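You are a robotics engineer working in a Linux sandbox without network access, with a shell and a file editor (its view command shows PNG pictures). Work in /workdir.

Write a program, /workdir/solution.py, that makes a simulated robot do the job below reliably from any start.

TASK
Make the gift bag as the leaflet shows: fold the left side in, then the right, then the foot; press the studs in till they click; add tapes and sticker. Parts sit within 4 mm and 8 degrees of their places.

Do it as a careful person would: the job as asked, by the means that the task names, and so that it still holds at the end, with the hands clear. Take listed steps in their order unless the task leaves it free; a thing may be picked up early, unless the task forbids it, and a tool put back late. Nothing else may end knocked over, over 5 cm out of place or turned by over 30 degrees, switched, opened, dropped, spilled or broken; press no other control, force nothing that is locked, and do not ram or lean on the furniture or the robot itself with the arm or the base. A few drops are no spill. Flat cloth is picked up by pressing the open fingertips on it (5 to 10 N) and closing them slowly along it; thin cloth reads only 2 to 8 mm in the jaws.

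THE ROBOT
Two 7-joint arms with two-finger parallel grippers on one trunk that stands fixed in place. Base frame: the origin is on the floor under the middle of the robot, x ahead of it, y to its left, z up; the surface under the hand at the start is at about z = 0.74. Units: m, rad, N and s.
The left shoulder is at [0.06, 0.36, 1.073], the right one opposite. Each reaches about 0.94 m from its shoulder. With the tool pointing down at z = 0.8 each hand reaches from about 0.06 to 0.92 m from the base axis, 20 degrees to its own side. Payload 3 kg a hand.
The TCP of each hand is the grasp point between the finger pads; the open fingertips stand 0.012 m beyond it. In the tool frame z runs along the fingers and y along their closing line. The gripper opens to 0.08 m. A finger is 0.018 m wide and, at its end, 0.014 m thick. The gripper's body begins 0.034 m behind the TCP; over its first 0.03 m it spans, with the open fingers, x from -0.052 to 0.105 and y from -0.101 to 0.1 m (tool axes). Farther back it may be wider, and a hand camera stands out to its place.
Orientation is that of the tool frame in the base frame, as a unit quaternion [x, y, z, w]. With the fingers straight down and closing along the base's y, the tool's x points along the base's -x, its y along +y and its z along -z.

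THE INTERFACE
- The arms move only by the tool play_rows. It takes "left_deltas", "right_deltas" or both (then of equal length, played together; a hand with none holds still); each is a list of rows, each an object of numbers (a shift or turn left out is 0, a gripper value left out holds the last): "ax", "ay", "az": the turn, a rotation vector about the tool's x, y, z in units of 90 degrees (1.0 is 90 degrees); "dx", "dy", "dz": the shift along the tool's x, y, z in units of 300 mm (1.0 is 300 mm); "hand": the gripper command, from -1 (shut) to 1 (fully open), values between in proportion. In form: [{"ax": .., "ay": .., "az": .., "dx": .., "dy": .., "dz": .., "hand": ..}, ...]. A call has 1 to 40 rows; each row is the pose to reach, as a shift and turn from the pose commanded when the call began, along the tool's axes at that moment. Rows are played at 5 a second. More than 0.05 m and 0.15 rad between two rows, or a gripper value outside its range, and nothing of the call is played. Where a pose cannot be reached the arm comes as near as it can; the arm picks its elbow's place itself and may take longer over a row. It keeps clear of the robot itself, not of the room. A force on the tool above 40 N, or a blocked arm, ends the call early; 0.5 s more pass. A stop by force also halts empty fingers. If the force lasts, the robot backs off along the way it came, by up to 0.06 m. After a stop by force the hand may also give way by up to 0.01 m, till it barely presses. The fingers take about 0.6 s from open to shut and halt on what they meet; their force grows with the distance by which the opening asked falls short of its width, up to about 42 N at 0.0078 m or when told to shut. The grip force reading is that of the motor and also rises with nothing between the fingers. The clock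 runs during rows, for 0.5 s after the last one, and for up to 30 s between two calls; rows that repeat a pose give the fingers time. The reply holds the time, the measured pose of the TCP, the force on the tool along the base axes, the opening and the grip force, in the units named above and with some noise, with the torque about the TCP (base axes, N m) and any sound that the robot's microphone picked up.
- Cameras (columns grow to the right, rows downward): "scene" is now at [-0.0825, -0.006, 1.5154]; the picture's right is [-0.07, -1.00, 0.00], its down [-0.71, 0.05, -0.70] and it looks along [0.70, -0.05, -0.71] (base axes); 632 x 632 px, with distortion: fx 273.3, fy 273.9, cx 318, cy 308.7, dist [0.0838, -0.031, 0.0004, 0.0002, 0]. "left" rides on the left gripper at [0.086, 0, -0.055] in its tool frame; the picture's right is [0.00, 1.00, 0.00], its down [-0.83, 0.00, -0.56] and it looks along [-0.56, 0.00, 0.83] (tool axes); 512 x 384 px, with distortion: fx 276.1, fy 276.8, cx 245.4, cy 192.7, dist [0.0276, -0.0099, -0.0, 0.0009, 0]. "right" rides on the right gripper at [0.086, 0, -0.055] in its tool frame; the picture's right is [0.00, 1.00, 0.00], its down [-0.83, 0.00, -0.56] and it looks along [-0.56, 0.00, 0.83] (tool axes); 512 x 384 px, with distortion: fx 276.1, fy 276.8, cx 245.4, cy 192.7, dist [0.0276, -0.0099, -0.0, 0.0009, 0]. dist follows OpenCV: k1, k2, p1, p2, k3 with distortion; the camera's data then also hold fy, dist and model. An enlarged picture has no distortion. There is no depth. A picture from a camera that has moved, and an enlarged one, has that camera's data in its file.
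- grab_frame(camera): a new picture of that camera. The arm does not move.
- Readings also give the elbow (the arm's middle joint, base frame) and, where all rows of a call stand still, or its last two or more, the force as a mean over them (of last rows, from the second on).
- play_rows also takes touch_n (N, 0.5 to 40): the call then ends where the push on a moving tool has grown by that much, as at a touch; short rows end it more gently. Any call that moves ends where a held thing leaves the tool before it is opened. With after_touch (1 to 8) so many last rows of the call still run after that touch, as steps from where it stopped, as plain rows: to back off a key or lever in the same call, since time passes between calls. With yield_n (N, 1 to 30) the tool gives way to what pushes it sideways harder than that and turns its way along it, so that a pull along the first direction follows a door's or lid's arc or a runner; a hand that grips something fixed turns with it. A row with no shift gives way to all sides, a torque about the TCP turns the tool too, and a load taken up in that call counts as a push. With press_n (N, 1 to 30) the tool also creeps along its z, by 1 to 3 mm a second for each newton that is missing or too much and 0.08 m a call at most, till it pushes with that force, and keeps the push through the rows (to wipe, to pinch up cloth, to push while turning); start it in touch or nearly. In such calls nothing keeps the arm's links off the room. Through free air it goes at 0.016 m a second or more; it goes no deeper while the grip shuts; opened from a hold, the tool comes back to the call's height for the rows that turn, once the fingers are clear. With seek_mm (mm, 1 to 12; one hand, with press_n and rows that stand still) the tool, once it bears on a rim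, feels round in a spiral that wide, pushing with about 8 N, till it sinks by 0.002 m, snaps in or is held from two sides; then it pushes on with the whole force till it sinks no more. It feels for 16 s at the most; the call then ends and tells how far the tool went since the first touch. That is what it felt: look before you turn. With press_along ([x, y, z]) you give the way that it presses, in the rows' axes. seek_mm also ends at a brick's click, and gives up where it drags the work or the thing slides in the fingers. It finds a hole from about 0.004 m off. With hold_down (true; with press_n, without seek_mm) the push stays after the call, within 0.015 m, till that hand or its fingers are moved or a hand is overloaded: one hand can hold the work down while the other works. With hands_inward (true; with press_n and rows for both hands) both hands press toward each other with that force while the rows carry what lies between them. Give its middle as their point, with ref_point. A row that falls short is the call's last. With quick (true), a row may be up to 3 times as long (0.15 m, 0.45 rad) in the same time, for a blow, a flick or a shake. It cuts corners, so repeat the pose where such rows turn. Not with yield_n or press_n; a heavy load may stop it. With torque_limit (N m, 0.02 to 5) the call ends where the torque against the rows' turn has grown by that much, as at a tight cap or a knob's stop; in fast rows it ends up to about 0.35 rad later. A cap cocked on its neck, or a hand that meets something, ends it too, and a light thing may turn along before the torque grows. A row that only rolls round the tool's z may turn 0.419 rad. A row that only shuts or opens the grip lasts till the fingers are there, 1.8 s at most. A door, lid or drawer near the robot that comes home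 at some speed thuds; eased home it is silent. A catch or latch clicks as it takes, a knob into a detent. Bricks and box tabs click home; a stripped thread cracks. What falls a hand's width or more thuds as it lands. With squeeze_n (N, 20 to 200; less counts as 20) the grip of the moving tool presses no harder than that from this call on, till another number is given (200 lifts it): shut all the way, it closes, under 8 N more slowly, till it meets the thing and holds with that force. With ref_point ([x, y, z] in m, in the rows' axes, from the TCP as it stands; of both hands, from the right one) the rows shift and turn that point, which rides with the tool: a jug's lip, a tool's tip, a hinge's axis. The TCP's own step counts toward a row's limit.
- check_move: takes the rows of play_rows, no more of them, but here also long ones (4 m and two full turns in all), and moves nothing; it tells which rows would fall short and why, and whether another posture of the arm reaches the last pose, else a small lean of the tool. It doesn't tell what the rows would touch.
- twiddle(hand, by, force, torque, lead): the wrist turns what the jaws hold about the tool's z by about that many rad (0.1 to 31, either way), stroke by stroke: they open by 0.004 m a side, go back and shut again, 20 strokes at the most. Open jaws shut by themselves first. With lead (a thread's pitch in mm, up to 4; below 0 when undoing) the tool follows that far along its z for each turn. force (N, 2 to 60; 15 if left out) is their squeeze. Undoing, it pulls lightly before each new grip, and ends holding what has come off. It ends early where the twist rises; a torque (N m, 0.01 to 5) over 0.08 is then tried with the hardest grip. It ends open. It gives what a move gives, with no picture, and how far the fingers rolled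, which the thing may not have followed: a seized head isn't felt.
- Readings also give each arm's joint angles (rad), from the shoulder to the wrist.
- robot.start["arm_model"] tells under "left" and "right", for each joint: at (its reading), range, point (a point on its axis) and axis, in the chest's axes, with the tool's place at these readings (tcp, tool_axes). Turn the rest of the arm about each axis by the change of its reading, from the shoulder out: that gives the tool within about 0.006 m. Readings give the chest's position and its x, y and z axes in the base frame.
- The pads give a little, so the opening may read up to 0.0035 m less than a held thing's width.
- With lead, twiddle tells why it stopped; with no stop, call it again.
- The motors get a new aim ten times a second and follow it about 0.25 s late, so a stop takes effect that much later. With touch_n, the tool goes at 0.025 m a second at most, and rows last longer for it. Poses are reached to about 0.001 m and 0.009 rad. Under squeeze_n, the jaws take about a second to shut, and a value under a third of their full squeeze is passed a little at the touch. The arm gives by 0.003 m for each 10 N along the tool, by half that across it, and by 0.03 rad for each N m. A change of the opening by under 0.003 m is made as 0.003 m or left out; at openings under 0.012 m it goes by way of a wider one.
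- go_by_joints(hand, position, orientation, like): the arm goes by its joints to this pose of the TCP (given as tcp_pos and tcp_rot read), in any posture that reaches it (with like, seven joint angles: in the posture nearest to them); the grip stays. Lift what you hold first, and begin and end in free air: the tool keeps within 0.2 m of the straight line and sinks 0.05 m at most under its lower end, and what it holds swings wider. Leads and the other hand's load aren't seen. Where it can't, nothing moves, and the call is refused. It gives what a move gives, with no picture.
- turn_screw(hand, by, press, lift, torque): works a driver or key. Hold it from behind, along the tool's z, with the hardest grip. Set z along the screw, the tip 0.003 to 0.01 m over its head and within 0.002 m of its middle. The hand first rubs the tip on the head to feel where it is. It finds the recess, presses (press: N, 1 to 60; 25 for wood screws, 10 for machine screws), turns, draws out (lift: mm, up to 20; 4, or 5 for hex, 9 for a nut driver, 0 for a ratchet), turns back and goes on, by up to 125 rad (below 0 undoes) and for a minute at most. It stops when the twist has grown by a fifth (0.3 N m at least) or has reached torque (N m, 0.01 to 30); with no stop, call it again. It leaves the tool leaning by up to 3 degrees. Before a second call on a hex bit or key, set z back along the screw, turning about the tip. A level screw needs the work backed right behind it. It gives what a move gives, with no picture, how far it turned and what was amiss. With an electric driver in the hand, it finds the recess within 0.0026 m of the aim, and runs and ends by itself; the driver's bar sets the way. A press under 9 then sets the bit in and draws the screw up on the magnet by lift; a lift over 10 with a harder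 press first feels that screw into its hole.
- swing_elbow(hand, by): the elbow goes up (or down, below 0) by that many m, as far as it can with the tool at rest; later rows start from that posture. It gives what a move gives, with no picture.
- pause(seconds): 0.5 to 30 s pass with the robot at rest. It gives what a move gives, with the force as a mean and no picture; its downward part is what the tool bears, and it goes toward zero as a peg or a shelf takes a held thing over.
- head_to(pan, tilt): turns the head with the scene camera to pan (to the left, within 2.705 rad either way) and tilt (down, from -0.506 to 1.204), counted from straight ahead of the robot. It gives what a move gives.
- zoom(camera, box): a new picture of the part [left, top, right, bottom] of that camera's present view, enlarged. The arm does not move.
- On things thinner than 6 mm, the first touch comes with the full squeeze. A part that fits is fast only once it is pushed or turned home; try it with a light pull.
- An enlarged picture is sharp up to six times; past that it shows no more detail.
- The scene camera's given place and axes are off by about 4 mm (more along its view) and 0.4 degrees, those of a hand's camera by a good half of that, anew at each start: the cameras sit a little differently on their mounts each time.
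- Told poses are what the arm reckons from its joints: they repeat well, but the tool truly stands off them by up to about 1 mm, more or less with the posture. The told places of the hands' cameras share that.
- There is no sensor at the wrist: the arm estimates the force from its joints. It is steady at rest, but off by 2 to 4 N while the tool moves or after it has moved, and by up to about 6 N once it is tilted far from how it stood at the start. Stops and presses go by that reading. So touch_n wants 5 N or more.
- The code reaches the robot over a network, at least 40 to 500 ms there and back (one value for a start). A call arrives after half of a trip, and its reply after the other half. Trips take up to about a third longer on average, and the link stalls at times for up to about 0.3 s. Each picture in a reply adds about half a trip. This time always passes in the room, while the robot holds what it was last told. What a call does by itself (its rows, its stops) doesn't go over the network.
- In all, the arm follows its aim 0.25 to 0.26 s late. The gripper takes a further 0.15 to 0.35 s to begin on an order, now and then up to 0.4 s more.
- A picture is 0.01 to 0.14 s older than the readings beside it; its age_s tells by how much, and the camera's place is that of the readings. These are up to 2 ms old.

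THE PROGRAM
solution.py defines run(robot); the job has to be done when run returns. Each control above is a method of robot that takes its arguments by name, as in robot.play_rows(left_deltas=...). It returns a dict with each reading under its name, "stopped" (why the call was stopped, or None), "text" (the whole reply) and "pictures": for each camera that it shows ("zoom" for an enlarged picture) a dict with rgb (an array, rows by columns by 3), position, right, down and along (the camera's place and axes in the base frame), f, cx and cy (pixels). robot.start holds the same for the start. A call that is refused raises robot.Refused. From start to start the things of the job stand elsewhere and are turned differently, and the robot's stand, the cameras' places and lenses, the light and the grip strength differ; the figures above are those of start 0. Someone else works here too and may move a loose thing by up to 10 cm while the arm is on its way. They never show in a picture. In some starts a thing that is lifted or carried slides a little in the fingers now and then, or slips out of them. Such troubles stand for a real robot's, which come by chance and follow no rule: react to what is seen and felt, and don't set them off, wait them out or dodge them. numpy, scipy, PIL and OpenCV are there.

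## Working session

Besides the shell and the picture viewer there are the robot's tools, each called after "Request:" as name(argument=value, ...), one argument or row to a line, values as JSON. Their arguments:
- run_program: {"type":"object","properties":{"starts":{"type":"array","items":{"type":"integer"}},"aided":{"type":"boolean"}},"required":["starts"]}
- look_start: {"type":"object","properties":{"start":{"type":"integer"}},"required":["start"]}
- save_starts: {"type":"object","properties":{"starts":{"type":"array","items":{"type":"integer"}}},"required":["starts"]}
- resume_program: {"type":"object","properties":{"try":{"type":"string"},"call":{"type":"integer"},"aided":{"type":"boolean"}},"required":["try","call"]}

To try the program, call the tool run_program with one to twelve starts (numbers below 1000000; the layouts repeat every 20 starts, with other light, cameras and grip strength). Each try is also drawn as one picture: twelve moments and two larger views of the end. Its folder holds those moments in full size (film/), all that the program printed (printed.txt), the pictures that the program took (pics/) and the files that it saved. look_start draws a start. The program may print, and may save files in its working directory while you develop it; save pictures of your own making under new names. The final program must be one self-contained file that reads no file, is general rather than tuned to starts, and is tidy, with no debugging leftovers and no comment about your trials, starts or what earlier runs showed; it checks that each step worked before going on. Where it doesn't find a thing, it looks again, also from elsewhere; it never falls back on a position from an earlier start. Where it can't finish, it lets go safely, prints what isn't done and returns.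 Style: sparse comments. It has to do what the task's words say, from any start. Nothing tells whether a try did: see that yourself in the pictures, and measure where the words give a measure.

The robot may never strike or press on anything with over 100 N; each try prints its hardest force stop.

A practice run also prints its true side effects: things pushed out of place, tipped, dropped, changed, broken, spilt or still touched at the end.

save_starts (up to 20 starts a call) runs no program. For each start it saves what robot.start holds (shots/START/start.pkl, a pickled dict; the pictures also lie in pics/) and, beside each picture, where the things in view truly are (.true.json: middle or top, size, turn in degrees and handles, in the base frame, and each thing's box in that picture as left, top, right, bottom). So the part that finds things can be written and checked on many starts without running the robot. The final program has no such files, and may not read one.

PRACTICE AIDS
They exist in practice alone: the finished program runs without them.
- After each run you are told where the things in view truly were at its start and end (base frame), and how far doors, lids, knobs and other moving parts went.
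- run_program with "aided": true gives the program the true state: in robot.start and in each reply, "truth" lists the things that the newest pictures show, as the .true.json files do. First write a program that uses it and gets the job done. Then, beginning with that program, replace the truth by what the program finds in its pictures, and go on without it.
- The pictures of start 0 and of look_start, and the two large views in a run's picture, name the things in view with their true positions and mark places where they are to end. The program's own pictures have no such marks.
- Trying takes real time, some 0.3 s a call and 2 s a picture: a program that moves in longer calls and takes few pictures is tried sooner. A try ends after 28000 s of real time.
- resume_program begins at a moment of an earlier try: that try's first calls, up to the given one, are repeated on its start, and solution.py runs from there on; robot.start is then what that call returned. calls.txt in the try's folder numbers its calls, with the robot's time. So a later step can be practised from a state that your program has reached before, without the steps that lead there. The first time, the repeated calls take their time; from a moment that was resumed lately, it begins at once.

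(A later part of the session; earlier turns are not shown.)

Request:
run_program(
  starts=[83,85,86,88,90,91,92,97,99,100,102,98],
  aided=true,
)

```text
start 83: the program ran to its end; ended at 253 s after 126 calls; force stops 0; side effects: none; picture: runs/108_start83/film.png
truly, at the start (base frame, m): printed sheet middle [0.49, 0.015, 0.74], turned -110.0 degrees; white tape strip middle [0.368, -0.167, 0.785], turned -102.0 degrees; white tape strip middle [0.426, -0.18, 0.785], turned -102.0 degrees; purple sticker middle [0.49, -0.192, 0.786], turned -102.0 degrees; gold press stud middle [0.315, 0.262, 0.747], turned 33.0 degrees; gold press stud middle [0.36, 0.357, 0.747], turned 167.0 degrees; gold press stud middle [0.327, 0.165, 0.747], turned 81.0 degrees; stud holder middle [0.468, 0.29, 0.748], turned -90.0 degrees; printed sheet left flap middle [0.532, 0.131, 0.756], turned to 19.7 degrees (shut 180.0, open 0.0); tape strip holder middle [0.427, -0.201, 0.762], turned -102.0 degrees; printed sheet right flap middle [0.45, -0.102, 0.756], turned to 19.7 degrees (shut 180.0, open 0.0); leaflet middle [0.736, 0.011, 0.873], turned -90.0 degrees; printed sheet foot flap middle [0.369, 0.058, 0.751], turned to 32.0 degrees (shut 180.0, open 0.0)
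truly, at the end (base frame, m): printed sheet middle [0.406, 0.086, 0.74], turned -90.0 degrees; white tape strip middle [0.368, -0.167, 0.785], turned -102.0 degrees; white tape strip middle [0.426, -0.18, 0.785], turned -102.0 degrees; purple sticker middle [0.49, -0.192, 0.786], turned -102.0 degrees; gold press stud middle [0.315, 0.262, 0.747], turned 33.0 degrees; gold press stud middle [0.36, 0.357, 0.747], turned 167.0 degrees; gold press stud middle [0.42, 0.36, 0.747], turned 81.0 degrees; stud holder middle [0.468, 0.29, 0.748], turned -90.0 degrees; tape strip holder middle [0.427, -0.201, 0.762], turned -102.0 degrees; printed sheet left flap middle [0.407, 0.21, 0.755], turned to 18.0 degrees (shut 180.0, open 0.0)
truly, parts that move: printed sheet left flap turns from 180 (shut) to 0 (open) degrees: 19.7 at the start, 18 to 19.7 on the way, 18 at the end; printed sheet right flap turns from 180 (shut) to 0 (open) degrees: 19.7 at the start, 19.4 to 19.7 on the way, 19.4 at the end; printed sheet foot flap turns from 180 (shut) to 0 (open) degrees: 32 at the start, 32 to 32 on the way, 32 at the end
folding the left side: the stud isn't to be seen there
folding the left side: the stud isn't to be seen there
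folding the left side: the stud isn't to be seen there
folding the left side: the stud isn't to be seen there
folding the left side: the stud isn't to be seen there
folding the left side: the stud isn't to be seen there
Not done: folding the left side; folding the right side; folding the foot; setting stud 1; setting stud 2; setting stud 3; laying the first tape; smoothing the first tape; laying the second tape; smoothing the second tape; laying the sticker; smoothing the sticker; leaving the bag well on the table

start 85: the program ran to its end; ended at 557 s after 311 calls; force stops 0; side effects: none; picture: runs/108_start85/film.png
truly, at the start (base frame, m): printed sheet middle [0.414, 0.028, 0.74], turned -110.0 degrees; white tape strip middle [0.368, -0.285, 0.785], turned -121.0 degrees; white tape strip middle [0.42, -0.316, 0.785], turned -121.0 degrees; purple sticker middle [0.477, -0.348, 0.786], turned -121.0 degrees; gold press stud middle [0.486, 0.223, 0.747], turned -7.0 degrees; printed sheet left flap middle [0.458, 0.143, 0.756], turned to 19.7 degrees (shut 180.0, open 0.0); stud holder middle [0.418, 0.29, 0.748], turned -90.0 degrees; leaflet middle [0.681, 0.124, 0.873], turned -92.0 degrees; printed sheet foot flap middle [0.294, 0.072, 0.751], turned to 32.0 degrees (shut 180.0, open 0.0); tape strip holder middle [0.414, -0.336, 0.762], turned -121.0 degrees; printed sheet right flap middle [0.373, -0.089, 0.756], turned to 19.7 degrees (shut 180.0, open 0.0)
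truly, at the end (base frame, m): printed sheet middle [0.449, 0.065, 0.74], turned -91.0 degrees; white tape strip middle [0.414, 0.067, 0.744], turned -91.0 degrees; white tape strip middle [0.53, 0.065, 0.744], turned -91.0 degrees; purple sticker middle [0.471, 0.065, 0.744], turned -91.0 degrees; gold press stud middle [0.361, 0.121, 0.749], turned -9.0 degrees; gold press stud middle [0.359, 0.011, 0.749], turned -21.0 degrees; gold press stud middle [0.36, 0.066, 0.749], turned 176.0 degrees; tape strip holder middle [0.414, -0.336, 0.762], turned -121.0 degrees; stud holder middle [0.418, 0.29, 0.748], turned -90.0 degrees
truly, parts that move: printed sheet left flap turns from 180 (shut) to 0 (open) degrees: 19.7 at the start, 19.7 to 180.3 on the way, 179.6 at the end; printed sheet foot flap turns from 180 (shut) to 0 (open) degrees: 32 at the start, 32 to 180.3 on the way, 179.6 at the end; printed sheet right flap turns from 180 (shut) to 0 (open) degrees: 19.7 at the start, 18.7 to 180.3 on the way, 179.7 at the end
The gift bag is made.

start 86: the program ran to its end; ended at 517 s after 321 calls; force stops 0; side effects: none; picture: runs/108_start86/film.png
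truly, at the start (base frame, m): printed sheet middle [0.457, -0.036, 0.74], turned -64.0 degrees; white tape strip middle [0.488, -0.333, 0.785], turned -124.0 degrees; white tape strip middle [0.538, -0.367, 0.785], turned -124.0 degrees; purple sticker middle [0.592, -0.402, 0.786], turned -124.0 degrees; gold press stud middle [0.417, 0.187, 0.747], turned -106.0 degrees; gold press stud middle [0.593, 0.283, 0.747], turned -99.0 degrees; gold press stud middle [0.425, -0.043, 0.748], turned -37.0 degrees; tape strip holder middle [0.531, -0.386, 0.762], turned -124.0 degrees; leaflet middle [0.73, -0.039, 0.873], turned -89.0 degrees; printed sheet right flap middle [0.512, -0.147, 0.756], turned to 19.7 degrees (shut 180.0, open 0.0); stud holder middle [0.468, 0.24, 0.748], turned -90.0 degrees; printed sheet left flap middle [0.404, 0.075, 0.756], turned to 19.7 degrees (shut 180.0, open 0.0); printed sheet foot flap middle [0.342, -0.092, 0.751], turned to 32.0 degrees (shut 180.0, open 0.0)
truly, at the end (base frame, m): printed sheet middle [0.485, 0.001, 0.74], turned -90.0 degrees; white tape strip middle [0.564, 0.003, 0.744], turned -90.0 degrees; white tape strip middle [0.45, 0.001, 0.744], turned -90.0 degrees; purple sticker middle [0.508, 0.001, 0.744], turned -89.0 degrees; gold press stud middle [0.395, 0.055, 0.749], turned -15.0 degrees; gold press stud middle [0.396, -0.055, 0.749], turned -99.0 degrees; gold press stud middle [0.396, 0.0, 0.749], turned -36.0 degrees; tape strip holder middle [0.531, -0.386, 0.762], turned -124.0 degrees; stud holder middle [0.468, 0.24, 0.748], turned -90.0 degrees
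truly, parts that move: printed sheet right flap turns from 180 (shut) to 0 (open) degrees: 19.7 at the start, 19.7 to 180.3 on the way, 179.7 at the end; printed sheet left flap turns from 180 (shut) to 0 (open) degrees: 19.7 at the start, 17.4 to 180.3 on the way, 179.6 at the end; printed sheet foot flap turns from 180 (shut) to 0 (open) degrees: 32 at the start, 32 to 180.3 on the way, 179.6 at the end
The gift bag is made.

start 88: the program ran to its end; ended at 780 s after 452 calls; force stops 0; side effects: none; picture: runs/108_start88/film.png
truly, at the start (base frame, m): printed sheet middle [0.715, 0.027, 0.74], turned 85.0 degrees; white tape strip middle [0.631, -0.319, 0.785], turned -129.0 degrees; white tape strip middle [0.678, -0.357, 0.785], turned -129.0 degrees; purple sticker middle [0.73, -0.396, 0.786], turned -129.0 degrees; gold press stud middle [0.767, 0.328, 0.747], turned -34.0 degrees; gold press stud middle [0.831, 0.284, 0.747], turned 145.0 degrees; gold press stud middle [0.837, 0.244, 0.747], turned 92.0 degrees; printed sheet left flap middle [0.703, -0.096, 0.756], turned to 19.5 degrees (shut 180.0, open 0.0); tape strip holder middle [0.669, -0.376, 0.762], turned -129.0 degrees; printed sheet foot flap middle [0.843, 0.016, 0.751], turned to 32.0 degrees (shut 180.0, open 0.0); stud holder middle [0.718, 0.24, 0.748], turned -90.0 degrees; printed sheet right flap middle [0.725, 0.15, 0.756], turned to 19.5 degrees (shut 180.0, open 0.0); leaflet middle [0.975, 0.09, 0.873], turned -89.0 degrees
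truly, at the end (base frame, m): printed sheet middle [0.657, -0.035, 0.74], turned -91.0 degrees; white tape strip middle [0.625, -0.033, 0.744], turned -91.0 degrees; white tape strip middle [0.738, -0.036, 0.744], turned -91.0 degrees; purple sticker middle [0.682, -0.036, 0.744], turned -92.0 degrees; gold press stud middle [0.57, 0.022, 0.749], turned -36.0 degrees; gold press stud middle [0.567, -0.088, 0.749], turned 144.0 degrees; gold press stud middle [0.568, -0.033, 0.749], turned 84.0 degrees; tape strip holder middle [0.669, -0.376, 0.762], turned -129.0 degrees
truly, parts that move: printed sheet left flap turns from 180 (shut) to 0 (open) degrees: 19.5 at the start, 18.1 to 180.3 on the way, 179.6 at the end; printed sheet foot flap turns from 180 (shut) to 0 (open) degrees: 32 at the start, 32 to 180.3 on the way, 179.6 at the end; printed sheet right flap turns from 180 (shut) to 0 (open) degrees: 19.5 at the start, 18.1 to 180.3 on the way, 179.7 at the end
The gift bag is made.

start 90: the program ran to its end; ended at 586 s after 309 calls; force stops 0; side effects: none; picture: runs/108_start90/film.png
truly, at the start (base frame, m): printed sheet middle [0.393, 0.0, 0.74], turned -97.0 degrees; white tape strip middle [0.37, -0.305, 0.785], turned -98.0 degrees; white tape strip middle [0.43, -0.313, 0.785], turned -98.0 degrees; purple sticker middle [0.494, -0.32, 0.786], turned -98.0 degrees; gold press stud middle [0.249, 0.082, 0.747], turned -14.0 degrees; gold press stud middle [0.483, 0.331, 0.747], turned 76.0 degrees; gold press stud middle [0.387, 0.356, 0.747], turned -164.0 degrees; stud holder middle [0.418, 0.29, 0.748], turned -90.0 degrees; printed sheet left flap middle [0.409, 0.123, 0.756], turned to 19.7 degrees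 (shut 180.0, open 0.0); leaflet middle [0.681, 0.042, 0.873], turned -91.0 degrees; tape strip holder middle [0.432, -0.334, 0.762], turned -98.0 degrees; printed sheet right flap middle [0.38, -0.123, 0.756], turned to 19.7 degrees (shut 180.0, open 0.0); printed sheet foot flap middle [0.266, 0.016, 0.751], turned to 32.0 degrees (shut 180.0, open 0.0)
truly, at the end (base frame, m): printed sheet middle [0.42, 0.052, 0.74], turned -95.0 degrees; white tape strip middle [0.431, -0.46, 1.08], turned -57.0 degrees; white tape strip middle [0.384, 0.058, 0.744], turned -93.0 degrees; purple sticker middle [0.494, -0.32, 0.786], turned -98.0 degrees; gold press stud middle [0.327, 0.005, 0.749], turned -10.0 degrees; gold press stud middle [0.336, 0.115, 0.749], turned 9.0 degrees; gold press stud middle [0.331, 0.06, 0.749], turned -169.0 degrees; tape strip holder middle [0.432, -0.334, 0.762], turned -98.0 degrees; stud holder middle [0.418, 0.29, 0.748], turned -90.0 degrees
truly, parts that move: printed sheet left flap turns from 180 (shut) to 0 (open) degrees: 19.7 at the start, 19.7 to 180.3 on the way, 179.6 at the end; printed sheet right flap turns from 180 (shut) to 0 (open) degrees: 19.7 at the start, 19.7 to 180.3 on the way, 179.7 at the end; printed sheet foot flap turns from 180 (shut) to 0 (open) degrees: 32 at the start, 32 to 180.3 on the way, 179.6 at the end
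smoothing the second tape: the second tape isn't on the bag
smoothing the second tape: the second tape isn't on the bag
smoothing the second tape: the second tape isn't on the bag
smoothing the second tape: the second tape isn't on the bag
smoothing the second tape: the second tape isn't on the bag
smoothing the second tape: the second tape isn't on the bag
Not done: smoothing the second tape; laying the sticker; smoothing the sticker; leaving the bag well on the table

start 91: the program ran to its end; ended at 711 s after 342 calls; force stops 1, the hardest at 40 N; side effects: none; picture: runs/108_start91/film.png
truly, at the start (base frame, m): printed sheet middle [0.466, -0.095, 0.74], turned -102.0 degrees; white tape strip middle [0.346, -0.388, 0.785], turned -84.0 degrees; white tape strip middle [0.405, -0.382, 0.785], turned -84.0 degrees; purple sticker middle [0.47, -0.373, 0.786], turned -84.0 degrees; gold press stud middle [0.594, 0.294, 0.747], turned 116.0 degrees; gold press stud middle [0.583, 0.213, 0.747], turned 18.0 degrees; leaflet middle [0.72, 0.022, 0.873], turned -90.0 degrees; stud holder middle [0.468, 0.24, 0.748], turned -90.0 degrees; printed sheet left flap middle [0.492, 0.025, 0.756], turned to 19.5 degrees (shut 180.0, open 0.0); printed sheet right flap middle [0.442, -0.217, 0.756], turned to 19.5 degrees (shut 180.0, open 0.0); printed sheet foot flap middle [0.341, -0.069, 0.751], turned to 32.0 degrees (shut 180.0, open 0.0); tape strip holder middle [0.412, -0.401, 0.762], turned -84.0 degrees
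truly, at the end (base frame, m): printed sheet middle [0.499, -0.038, 0.74], turned -91.0 degrees; white tape strip middle [0.578, -0.041, 0.744], turned -91.0 degrees; white tape strip middle [0.464, -0.036, 0.744], turned -91.0 degrees; purple sticker middle [0.52, -0.038, 0.744], turned -91.0 degrees; gold press stud middle [0.409, -0.092, 0.749], turned 116.0 degrees; gold press stud middle [0.411, 0.018, 0.749], turned 17.0 degrees; gold press stud middle [0.41, -0.037, 0.749], turned 115.0 degrees; tape strip holder middle [0.412, -0.401, 0.762], turned -84.0 degrees; stud holder middle [0.468, 0.24, 0.748], turned -90.0 degrees
truly, parts that move: printed sheet left flap turns from 180 (shut) to 0 (open) degrees: 19.5 at the start, 19.4 to 180.3 on the way, 179.6 at the end; printed sheet right flap turns from 180 (shut) to 0 (open) degrees: 19.5 at the start, 19.1 to 180.3 on the way, 179.7 at the end; printed sheet foot flap turns from 180 (shut) to 0 (open) degrees: 32 at the start, 32 to 180.3 on the way, 179.6 at the end
folding the left side: the move stopped (stopped in row 3 (right hand): the force on the tool passed its limit at 40 N (the readings are from after the stop); the commanded pose is now the measured one)
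The gift bag is made.

start 92: the program ran to its end; ended at 542 s after 331 calls; force stops 0; side effects: none; picture: runs/108_start92/film.png
truly, at the start (base frame, m): printed sheet middle [0.516, -0.017, 0.74], turned -78.0 degrees; white tape strip middle [0.398, -0.411, 0.785], turned -58.0 degrees; white tape strip middle [0.449, -0.38, 0.785], turned -58.0 degrees; purple sticker middle [0.503, -0.343, 0.786], turned -58.0 degrees; gold press stud middle [0.422, 0.158, 0.747], turned -130.0 degrees; gold press stud middle [0.583, -0.006, 0.748], turned 17.0 degrees; printed sheet right flap middle [0.543, -0.138, 0.756], turned to 19.7 degrees (shut 180.0, open 0.0); stud holder middle [0.518, 0.24, 0.748], turned -90.0 degrees; tape strip holder middle [0.464, -0.394, 0.762], turned -58.0 degrees; leaflet middle [0.783, 0.004, 0.873], turned -89.0 degrees; printed sheet left flap middle [0.492, 0.104, 0.756], turned to 19.7 degrees (shut 180.0, open 0.0); printed sheet foot flap middle [0.391, -0.044, 0.751], turned to 32.0 degrees (shut 180.0, open 0.0)
truly, at the end (base frame, m): printed sheet middle [0.514, 0.013, 0.74], turned -86.0 degrees; white tape strip middle [0.595, 0.019, 0.744], turned -86.0 degrees; white tape strip middle [0.48, 0.011, 0.744], turned -86.0 degrees; purple sticker middle [0.538, 0.016, 0.744], turned -86.0 degrees; gold press stud middle [0.425, 0.007, 0.749], turned -126.0 degrees; gold press stud middle [0.429, -0.048, 0.749], turned 22.0 degrees; gold press stud middle [0.421, 0.062, 0.749], turned -2.0 degrees; tape strip holder middle [0.464, -0.394, 0.762], turned -58.0 degrees; stud holder middle [0.518, 0.24, 0.748], turned -90.0 degrees
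truly, parts that move: printed sheet right flap turns from 180 (shut) to 0 (open) degrees: 19.7 at the start, 19.4 to 180.3 on the way, 179.7 at the end; printed sheet left flap turns from 180 (shut) to 0 (open) degrees: 19.7 at the start, 19.1 to 180.3 on the way, 179.6 at the end; printed sheet foot flap turns from 180 (shut) to 0 (open) degrees: 32 at the start, 32 to 180.3 on the way, 179.6 at the end
The gift bag is made.

start 97: the program ran to its end; ended at 581 s after 342 calls; force stops 0; side effects: none; picture: runs/108_start97/film.png
truly, at the start (base frame, m): printed sheet middle [0.399, -0.142, 0.74], turned 76.0 degrees; white tape strip middle [0.467, -0.402, 0.785], turned -104.0 degrees; white tape strip middle [0.525, -0.416, 0.785], turned -104.0 degrees; purple sticker middle [0.589, -0.43, 0.786], turned -104.0 degrees; gold press stud middle [0.512, 0.173, 0.747], turned -85.0 degrees; gold press stud middle [0.426, 0.235, 0.747], turned 100.0 degrees; gold press stud middle [0.363, 0.269, 0.747], turned 2.0 degrees; leaflet middle [0.665, -0.028, 0.873], turned -88.0 degrees; stud holder middle [0.418, 0.19, 0.748], turned -90.0 degrees; printed sheet right flap middle [0.427, -0.021, 0.756], turned to 19.5 degrees (shut 180.0, open 0.0); tape strip holder middle [0.525, -0.437, 0.762], turned -104.0 degrees; printed sheet foot flap middle [0.524, -0.172, 0.751], turned to 32.0 degrees (shut 180.0, open 0.0); printed sheet left flap middle [0.369, -0.262, 0.756], turned to 19.5 degrees (shut 180.0, open 0.0)
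truly, at the end (base frame, m): printed sheet middle [0.365, -0.066, 0.74], turned -87.0 degrees; white tape strip middle [0.444, -0.061, 0.744], turned -87.0 degrees; white tape strip middle [0.331, -0.067, 0.744], turned -87.0 degrees; purple sticker middle [0.389, -0.07, 0.744], turned -87.0 degrees; gold press stud middle [0.276, -0.07, 0.749], turned -81.0 degrees; gold press stud middle [0.274, -0.015, 0.749], turned 169.0 degrees; gold press stud middle [0.279, -0.125, 0.749], turned 6.0 degrees; tape strip holder middle [0.525, -0.437, 0.762], turned -104.0 degrees; box lid middle [0.58, 0.82, 0.897], turned -90.0 degrees
truly, parts that move: printed sheet right flap turns from 180 (shut) to 0 (open) degrees: 19.5 at the start, 18.8 to 180.3 on the way, 179.7 at the end; printed sheet foot flap turns from 180 (shut) to 0 (open) degrees: 32 at the start, 32 to 180.3 on the way, 179.6 at the end; printed sheet left flap turns from 180 (shut) to 0 (open) degrees: 19.5 at the start, 18 to 180.3 on the way, 179.6 at the end
Not done: the sticker lies 6 mm and 0 degrees off

start 99: the program ran to its end; ended at 962 s after 510 calls; force stops 0; side effects: press stud does not stay where it was left; picture: runs/108_start99/film.png
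truly, at the start (base frame, m): printed sheet middle [0.522, -0.186, 0.74], turned -81.0 degrees; white tape strip middle [0.537, -0.45, 0.785], turned -66.0 degrees; white tape strip middle [0.592, -0.425, 0.785], turned -66.0 degrees; purple sticker middle [0.65, -0.396, 0.786], turned -66.0 degrees; gold press stud middle [0.521, -0.114, 0.748], turned -52.0 degrees; gold press stud middle [0.579, 0.007, 0.747], turned 65.0 degrees; stud holder middle [0.518, 0.19, 0.748], turned -90.0 degrees; printed sheet right flap middle [0.543, -0.308, 0.756], turned to 19.6 degrees (shut 180.0, open 0.0); leaflet middle [0.777, -0.127, 0.873], turned -91.0 degrees; printed sheet foot flap middle [0.396, -0.207, 0.751], turned to 32.0 degrees (shut 180.0, open 0.0); tape strip holder middle [0.605, -0.441, 0.762], turned -66.0 degrees; printed sheet left flap middle [0.503, -0.064, 0.756], turned to 19.6 degrees (shut 180.0, open 0.0)
truly, at the end (base frame, m): printed sheet middle [0.482, -0.062, 0.74], turned -88.0 degrees; white tape strip middle [0.537, -0.45, 0.785], turned -66.0 degrees; white tape strip middle [0.592, -0.425, 0.785], turned -66.0 degrees; purple sticker middle [0.65, -0.396, 0.786], turned -66.0 degrees; gold press stud middle [0.393, -0.064, 0.749], turned -129.0 degrees; gold press stud middle [0.392, -0.009, 0.749], turned -61.0 degrees; tape strip holder middle [0.605, -0.441, 0.762], turned -66.0 degrees
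truly, parts that move: printed sheet right flap turns from 180 (shut) to 0 (open) degrees: 19.6 at the start, 19.6 to 180.3 on the way, 179.7 at the end; printed sheet foot flap turns from 180 (shut) to 0 (open) degrees: 32 at the start, 32 to 180.3 on the way, 179.6 at the end; printed sheet left flap turns from 180 (shut) to 0 (open) degrees: 19.6 at the start, 16.8 to 180.3 on the way, 179.6 at the end
setting stud 2: the fingers missed the stud
setting stud 3: the stud isn't to be seen there
setting stud 3: no loose stud is to be seen
setting stud 3: no loose stud is to be seen
setting stud 3: no loose stud is to be seen
setting stud 3: no loose stud is to be seen
setting stud 3: no loose stud is to be seen
Not done: setting stud 3; laying the first tape; smoothing the first tape; laying the second tape; smoothing the second tape; laying the sticker; smoothing the sticker; leaving the bag well on the table

start 100: the program ran to its end; ended at 783 s after 395 calls; force stops 0; side effects: none; picture: runs/108_start100/film.png
truly, at the start (base frame, m): printed sheet middle [0.708, 0.084, 0.74], turned -99.0 degrees; white tape strip middle [0.639, -0.302, 0.785], turned -66.0 degrees; white tape strip middle [0.694, -0.278, 0.785], turned -66.0 degrees; purple sticker middle [0.753, -0.25, 0.786], turned -66.0 degrees; gold press stud middle [0.689, 0.266, 0.747], turned 38.0 degrees; gold press stud middle [0.815, 0.303, 0.747], turned 67.0 degrees; gold press stud middle [0.645, 0.16, 0.748], turned -151.0 degrees; stud holder middle [0.718, 0.34, 0.748], turned -90.0 degrees; tape strip holder middle [0.707, -0.294, 0.762], turned -66.0 degrees; printed sheet right flap middle [0.69, -0.039, 0.756], turned to 19.7 degrees (shut 180.0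, open 0.0); printed sheet left flap middle [0.728, 0.206, 0.756], turned to 19.7 degrees (shut 180.0, open 0.0); printed sheet foot flap middle [0.581, 0.104, 0.751], turned to 32.0 degrees (shut 180.0, open 0.0)
truly, at the end (base frame, m): printed sheet middle [0.721, 0.096, 0.74], turned -91.0 degrees; white tape strip middle [0.639, -0.302, 0.785], turned -66.0 degrees; white tape strip middle [0.694, -0.278, 0.785], turned -66.0 degrees; purple sticker middle [0.753, -0.25, 0.786], turned -66.0 degrees; gold press stud middle [0.632, 0.097, 0.749], turned 38.0 degrees; gold press stud middle [0.633, 0.152, 0.749], turned 66.0 degrees; bagged purple dress middle [0.304, -0.764, 0.845], turned 90.0 degrees
truly, parts that move: printed sheet right flap turns from 180 (shut) to 0 (open) degrees: 19.7 at the start, 19.2 to 180.3 on the way, 179.7 at the end; printed sheet left flap turns from 180 (shut) to 0 (open) degrees: 19.7 at the start, 19.6 to 180.3 on the way, 179.6 at the end; printed sheet foot flap turns from 180 (shut) to 0 (open) degrees: 32 at the start, 32 to 180.3 on the way, 179.6 at the end
folding the left side: the move stopped (stopped in row 7 (left hand): the held thing left the tool; the commanded pose is now the measured one)
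setting stud 3: no loose stud is to be seen
setting stud 3: the stud isn't to be seen there
setting stud 3: no loose stud is to be seen
setting stud 3: no loose stud is to be seen
setting stud 3: no loose stud is to be seen
setting stud 3: no loose stud is to be seen
Not done: setting stud 3; laying the first tape; smoothing the first tape; laying the second tape; smoothing the second tape; laying the sticker; smoothing the sticker; leaving the bag well on the table

start 102: the program ran to its end; ended at 1010 s after 461 calls; force stops 0; side effects: press stud does not stay where it was left; picture: runs/108_start102/film.png
truly, at the start (base frame, m): printed sheet middle [0.427, -0.11, 0.74], turned -109.0 degrees; white tape strip middle [0.34, -0.448, 0.785], turned -74.0 degrees; white tape strip middle [0.398, -0.432, 0.785], turned -74.0 degrees; purple sticker middle [0.46, -0.412, 0.786], turned -74.0 degrees; gold press stud middle [0.49, 0.142, 0.747], turned -99.0 degrees; gold press stud middle [0.439, -0.093, 0.748], turned 32.0 degrees; gold press stud middle [0.521, -0.063, 0.748], turned -70.0 degrees; leaflet middle [0.685, -0.097, 0.873], turned -92.0 degrees; printed sheet left flap middle [0.468, 0.007, 0.756], turned to 19.5 degrees (shut 180.0, open 0.0); printed sheet right flap middle [0.388, -0.227, 0.756], turned to 19.5 degrees (shut 180.0, open 0.0); tape strip holder middle [0.408, -0.449, 0.762], turned -74.0 degrees; stud holder middle [0.418, 0.19, 0.748], turned -90.0 degrees; printed sheet foot flap middle [0.306, -0.068, 0.751], turned to 32.0 degrees (shut 180.0, open 0.0)
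truly, at the end (base frame, m): printed sheet middle [0.456, -0.055, 0.74], turned -90.0 degrees; white tape strip middle [0.34, -0.448, 0.785], turned -74.0 degrees; white tape strip middle [0.398, -0.432, 0.785], turned -74.0 degrees; purple sticker middle [0.46, -0.412, 0.786], turned -74.0 degrees; gold press stud middle [0.367, -0.055, 0.749], turned 32.0 degrees; gold press stud middle [0.367, 0.0, 0.749], turned 64.0 degrees; tape strip holder middle [0.408, -0.449, 0.762], turned -74.0 degrees; box lid middle [0.58, 0.82, 0.897], turned -90.0 degrees
truly, parts that move: printed sheet left flap turns from 180 (shut) to 0 (open) degrees: 19.5 at the start, 17.4 to 180.3 on the way, 179.6 at the end; printed sheet right flap turns from 180 (shut) to 0 (open) degrees: 19.5 at the start, 18.7 to 180.3 on the way, 179.7 at the end; printed sheet foot flap turns from 180 (shut) to 0 (open) degrees: 32 at the start, 32 to 180.3 on the way, 179.6 at the end
setting stud 1: the stud has gone
setting stud 1: the move stopped (stopped in row 11 (left hand): the held thing left the tool; the commanded pose is now the measured one)
setting stud 3: the move stopped (stopped in row 6 (left hand): the held thing left the tool; the commanded pose is now the measured one)
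setting stud 3: no loose stud is to be seen
setting stud 3: no loose stud is to be seen
setting stud 3: no loose stud is to be seen
setting stud 3: no loose stud is to be seen
setting stud 3: no loose stud is to be seen
Not done: setting stud 3; laying the first tape; smoothing the first tape; laying the second tape; smoothing the second tape; laying the sticker; smoothing the sticker; leaving the bag well on the table

start 98: the program ran to its end; ended at 618 s after 366 calls; force stops 1, the hardest at 40 N; side effects: none; picture: runs/108_start98/film.png
truly, at the start (base frame, m): printed sheet middle [0.508, 0.006, 0.74], turned -90.0 degrees; white tape strip middle [0.466, -0.296, 0.785], turned -93.0 degrees; white tape strip middle [0.526, -0.299, 0.785], turned -93.0 degrees; purple sticker middle [0.591, -0.3, 0.786], turned -93.0 degrees; gold press stud middle [0.528, 0.303, 0.747], turned 76.0 degrees; gold press stud middle [0.547, 0.071, 0.748], turned -109.0 degrees; printed sheet left flap middle [0.509, 0.13, 0.756], turned to 19.7 degrees (shut 180.0, open 0.0); stud holder middle [0.468, 0.24, 0.748], turned -90.0 degrees; printed sheet right flap middle [0.509, -0.118, 0.756], turned to 19.7 degrees (shut 180.0, open 0.0); tape strip holder middle [0.53, -0.319, 0.762], turned -93.0 degrees; leaflet middle [0.736, -0.033, 0.873], turned -88.0 degrees; printed sheet foot flap middle [0.38, 0.006, 0.751], turned to 32.0 degrees (shut 180.0, open 0.0)
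truly, at the end (base frame, m): printed sheet middle [0.498, 0.062, 0.74], turned -90.0 degrees; white tape strip middle [0.58, 0.064, 0.744], turned -90.0 degrees; white tape strip middle [0.465, 0.063, 0.744], turned -90.0 degrees; purple sticker middle [0.523, 0.063, 0.744], turned -90.0 degrees; gold press stud middle [0.409, 0.062, 0.749], turned -115.0 degrees; gold press stud middle [0.409, 0.117, 0.749], turned 76.0 degrees; gold press stud middle [0.409, 0.007, 0.749], turned -57.0 degrees; tape strip holder middle [0.53, -0.319, 0.762], turned -93.0 degrees; stud holder middle [0.468, 0.24, 0.748], turned -90.0 degrees
truly, parts that move: printed sheet left flap turns from 180 (shut) to 0 (open) degrees: 19.7 at the start, 18.7 to 180.3 on the way, 179.6 at the end; printed sheet right flap turns from 180 (shut) to 0 (open) degrees: 19.7 at the start, 19.4 to 180.3 on the way, 179.7 at the end; printed sheet foot flap turns from 180 (shut) to 0 (open) degrees: 32 at the start, 32 to 180.3 on the way, 179.6 at the end
folding the foot: the move stopped (stopped in row 3 (left hand): the force on the tool passed its limit at 40 N (the readings are from after the stop); the commanded pose is now the measured one)
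The gift bag is made.
```

```bash
cd /workdir && ls && wc -l src/*.py
```

```text
build.sh
crop.py
dev
devlib.py
ed.py
fx.py
lab.py
last.sh
lg.sh
mont.py
pic.py
picio.py
pics
py.sh
rel.py
resume.py
runs
shots
sm.sh
solution.py
src
st.sh
start0
t
tab.py
tab2.py
  150 src/10_math.py
  174 src/20_view.py
  195 src/30_sheet.py
  139 src/35_parts.py
  207 src/40_arm.py
  208 src/50_table.py
  171 src/55_loose.py
  102 src/60_fold.py
   74 src/70_studs.py
  232 src/80_tapes.py
 1652 total
```

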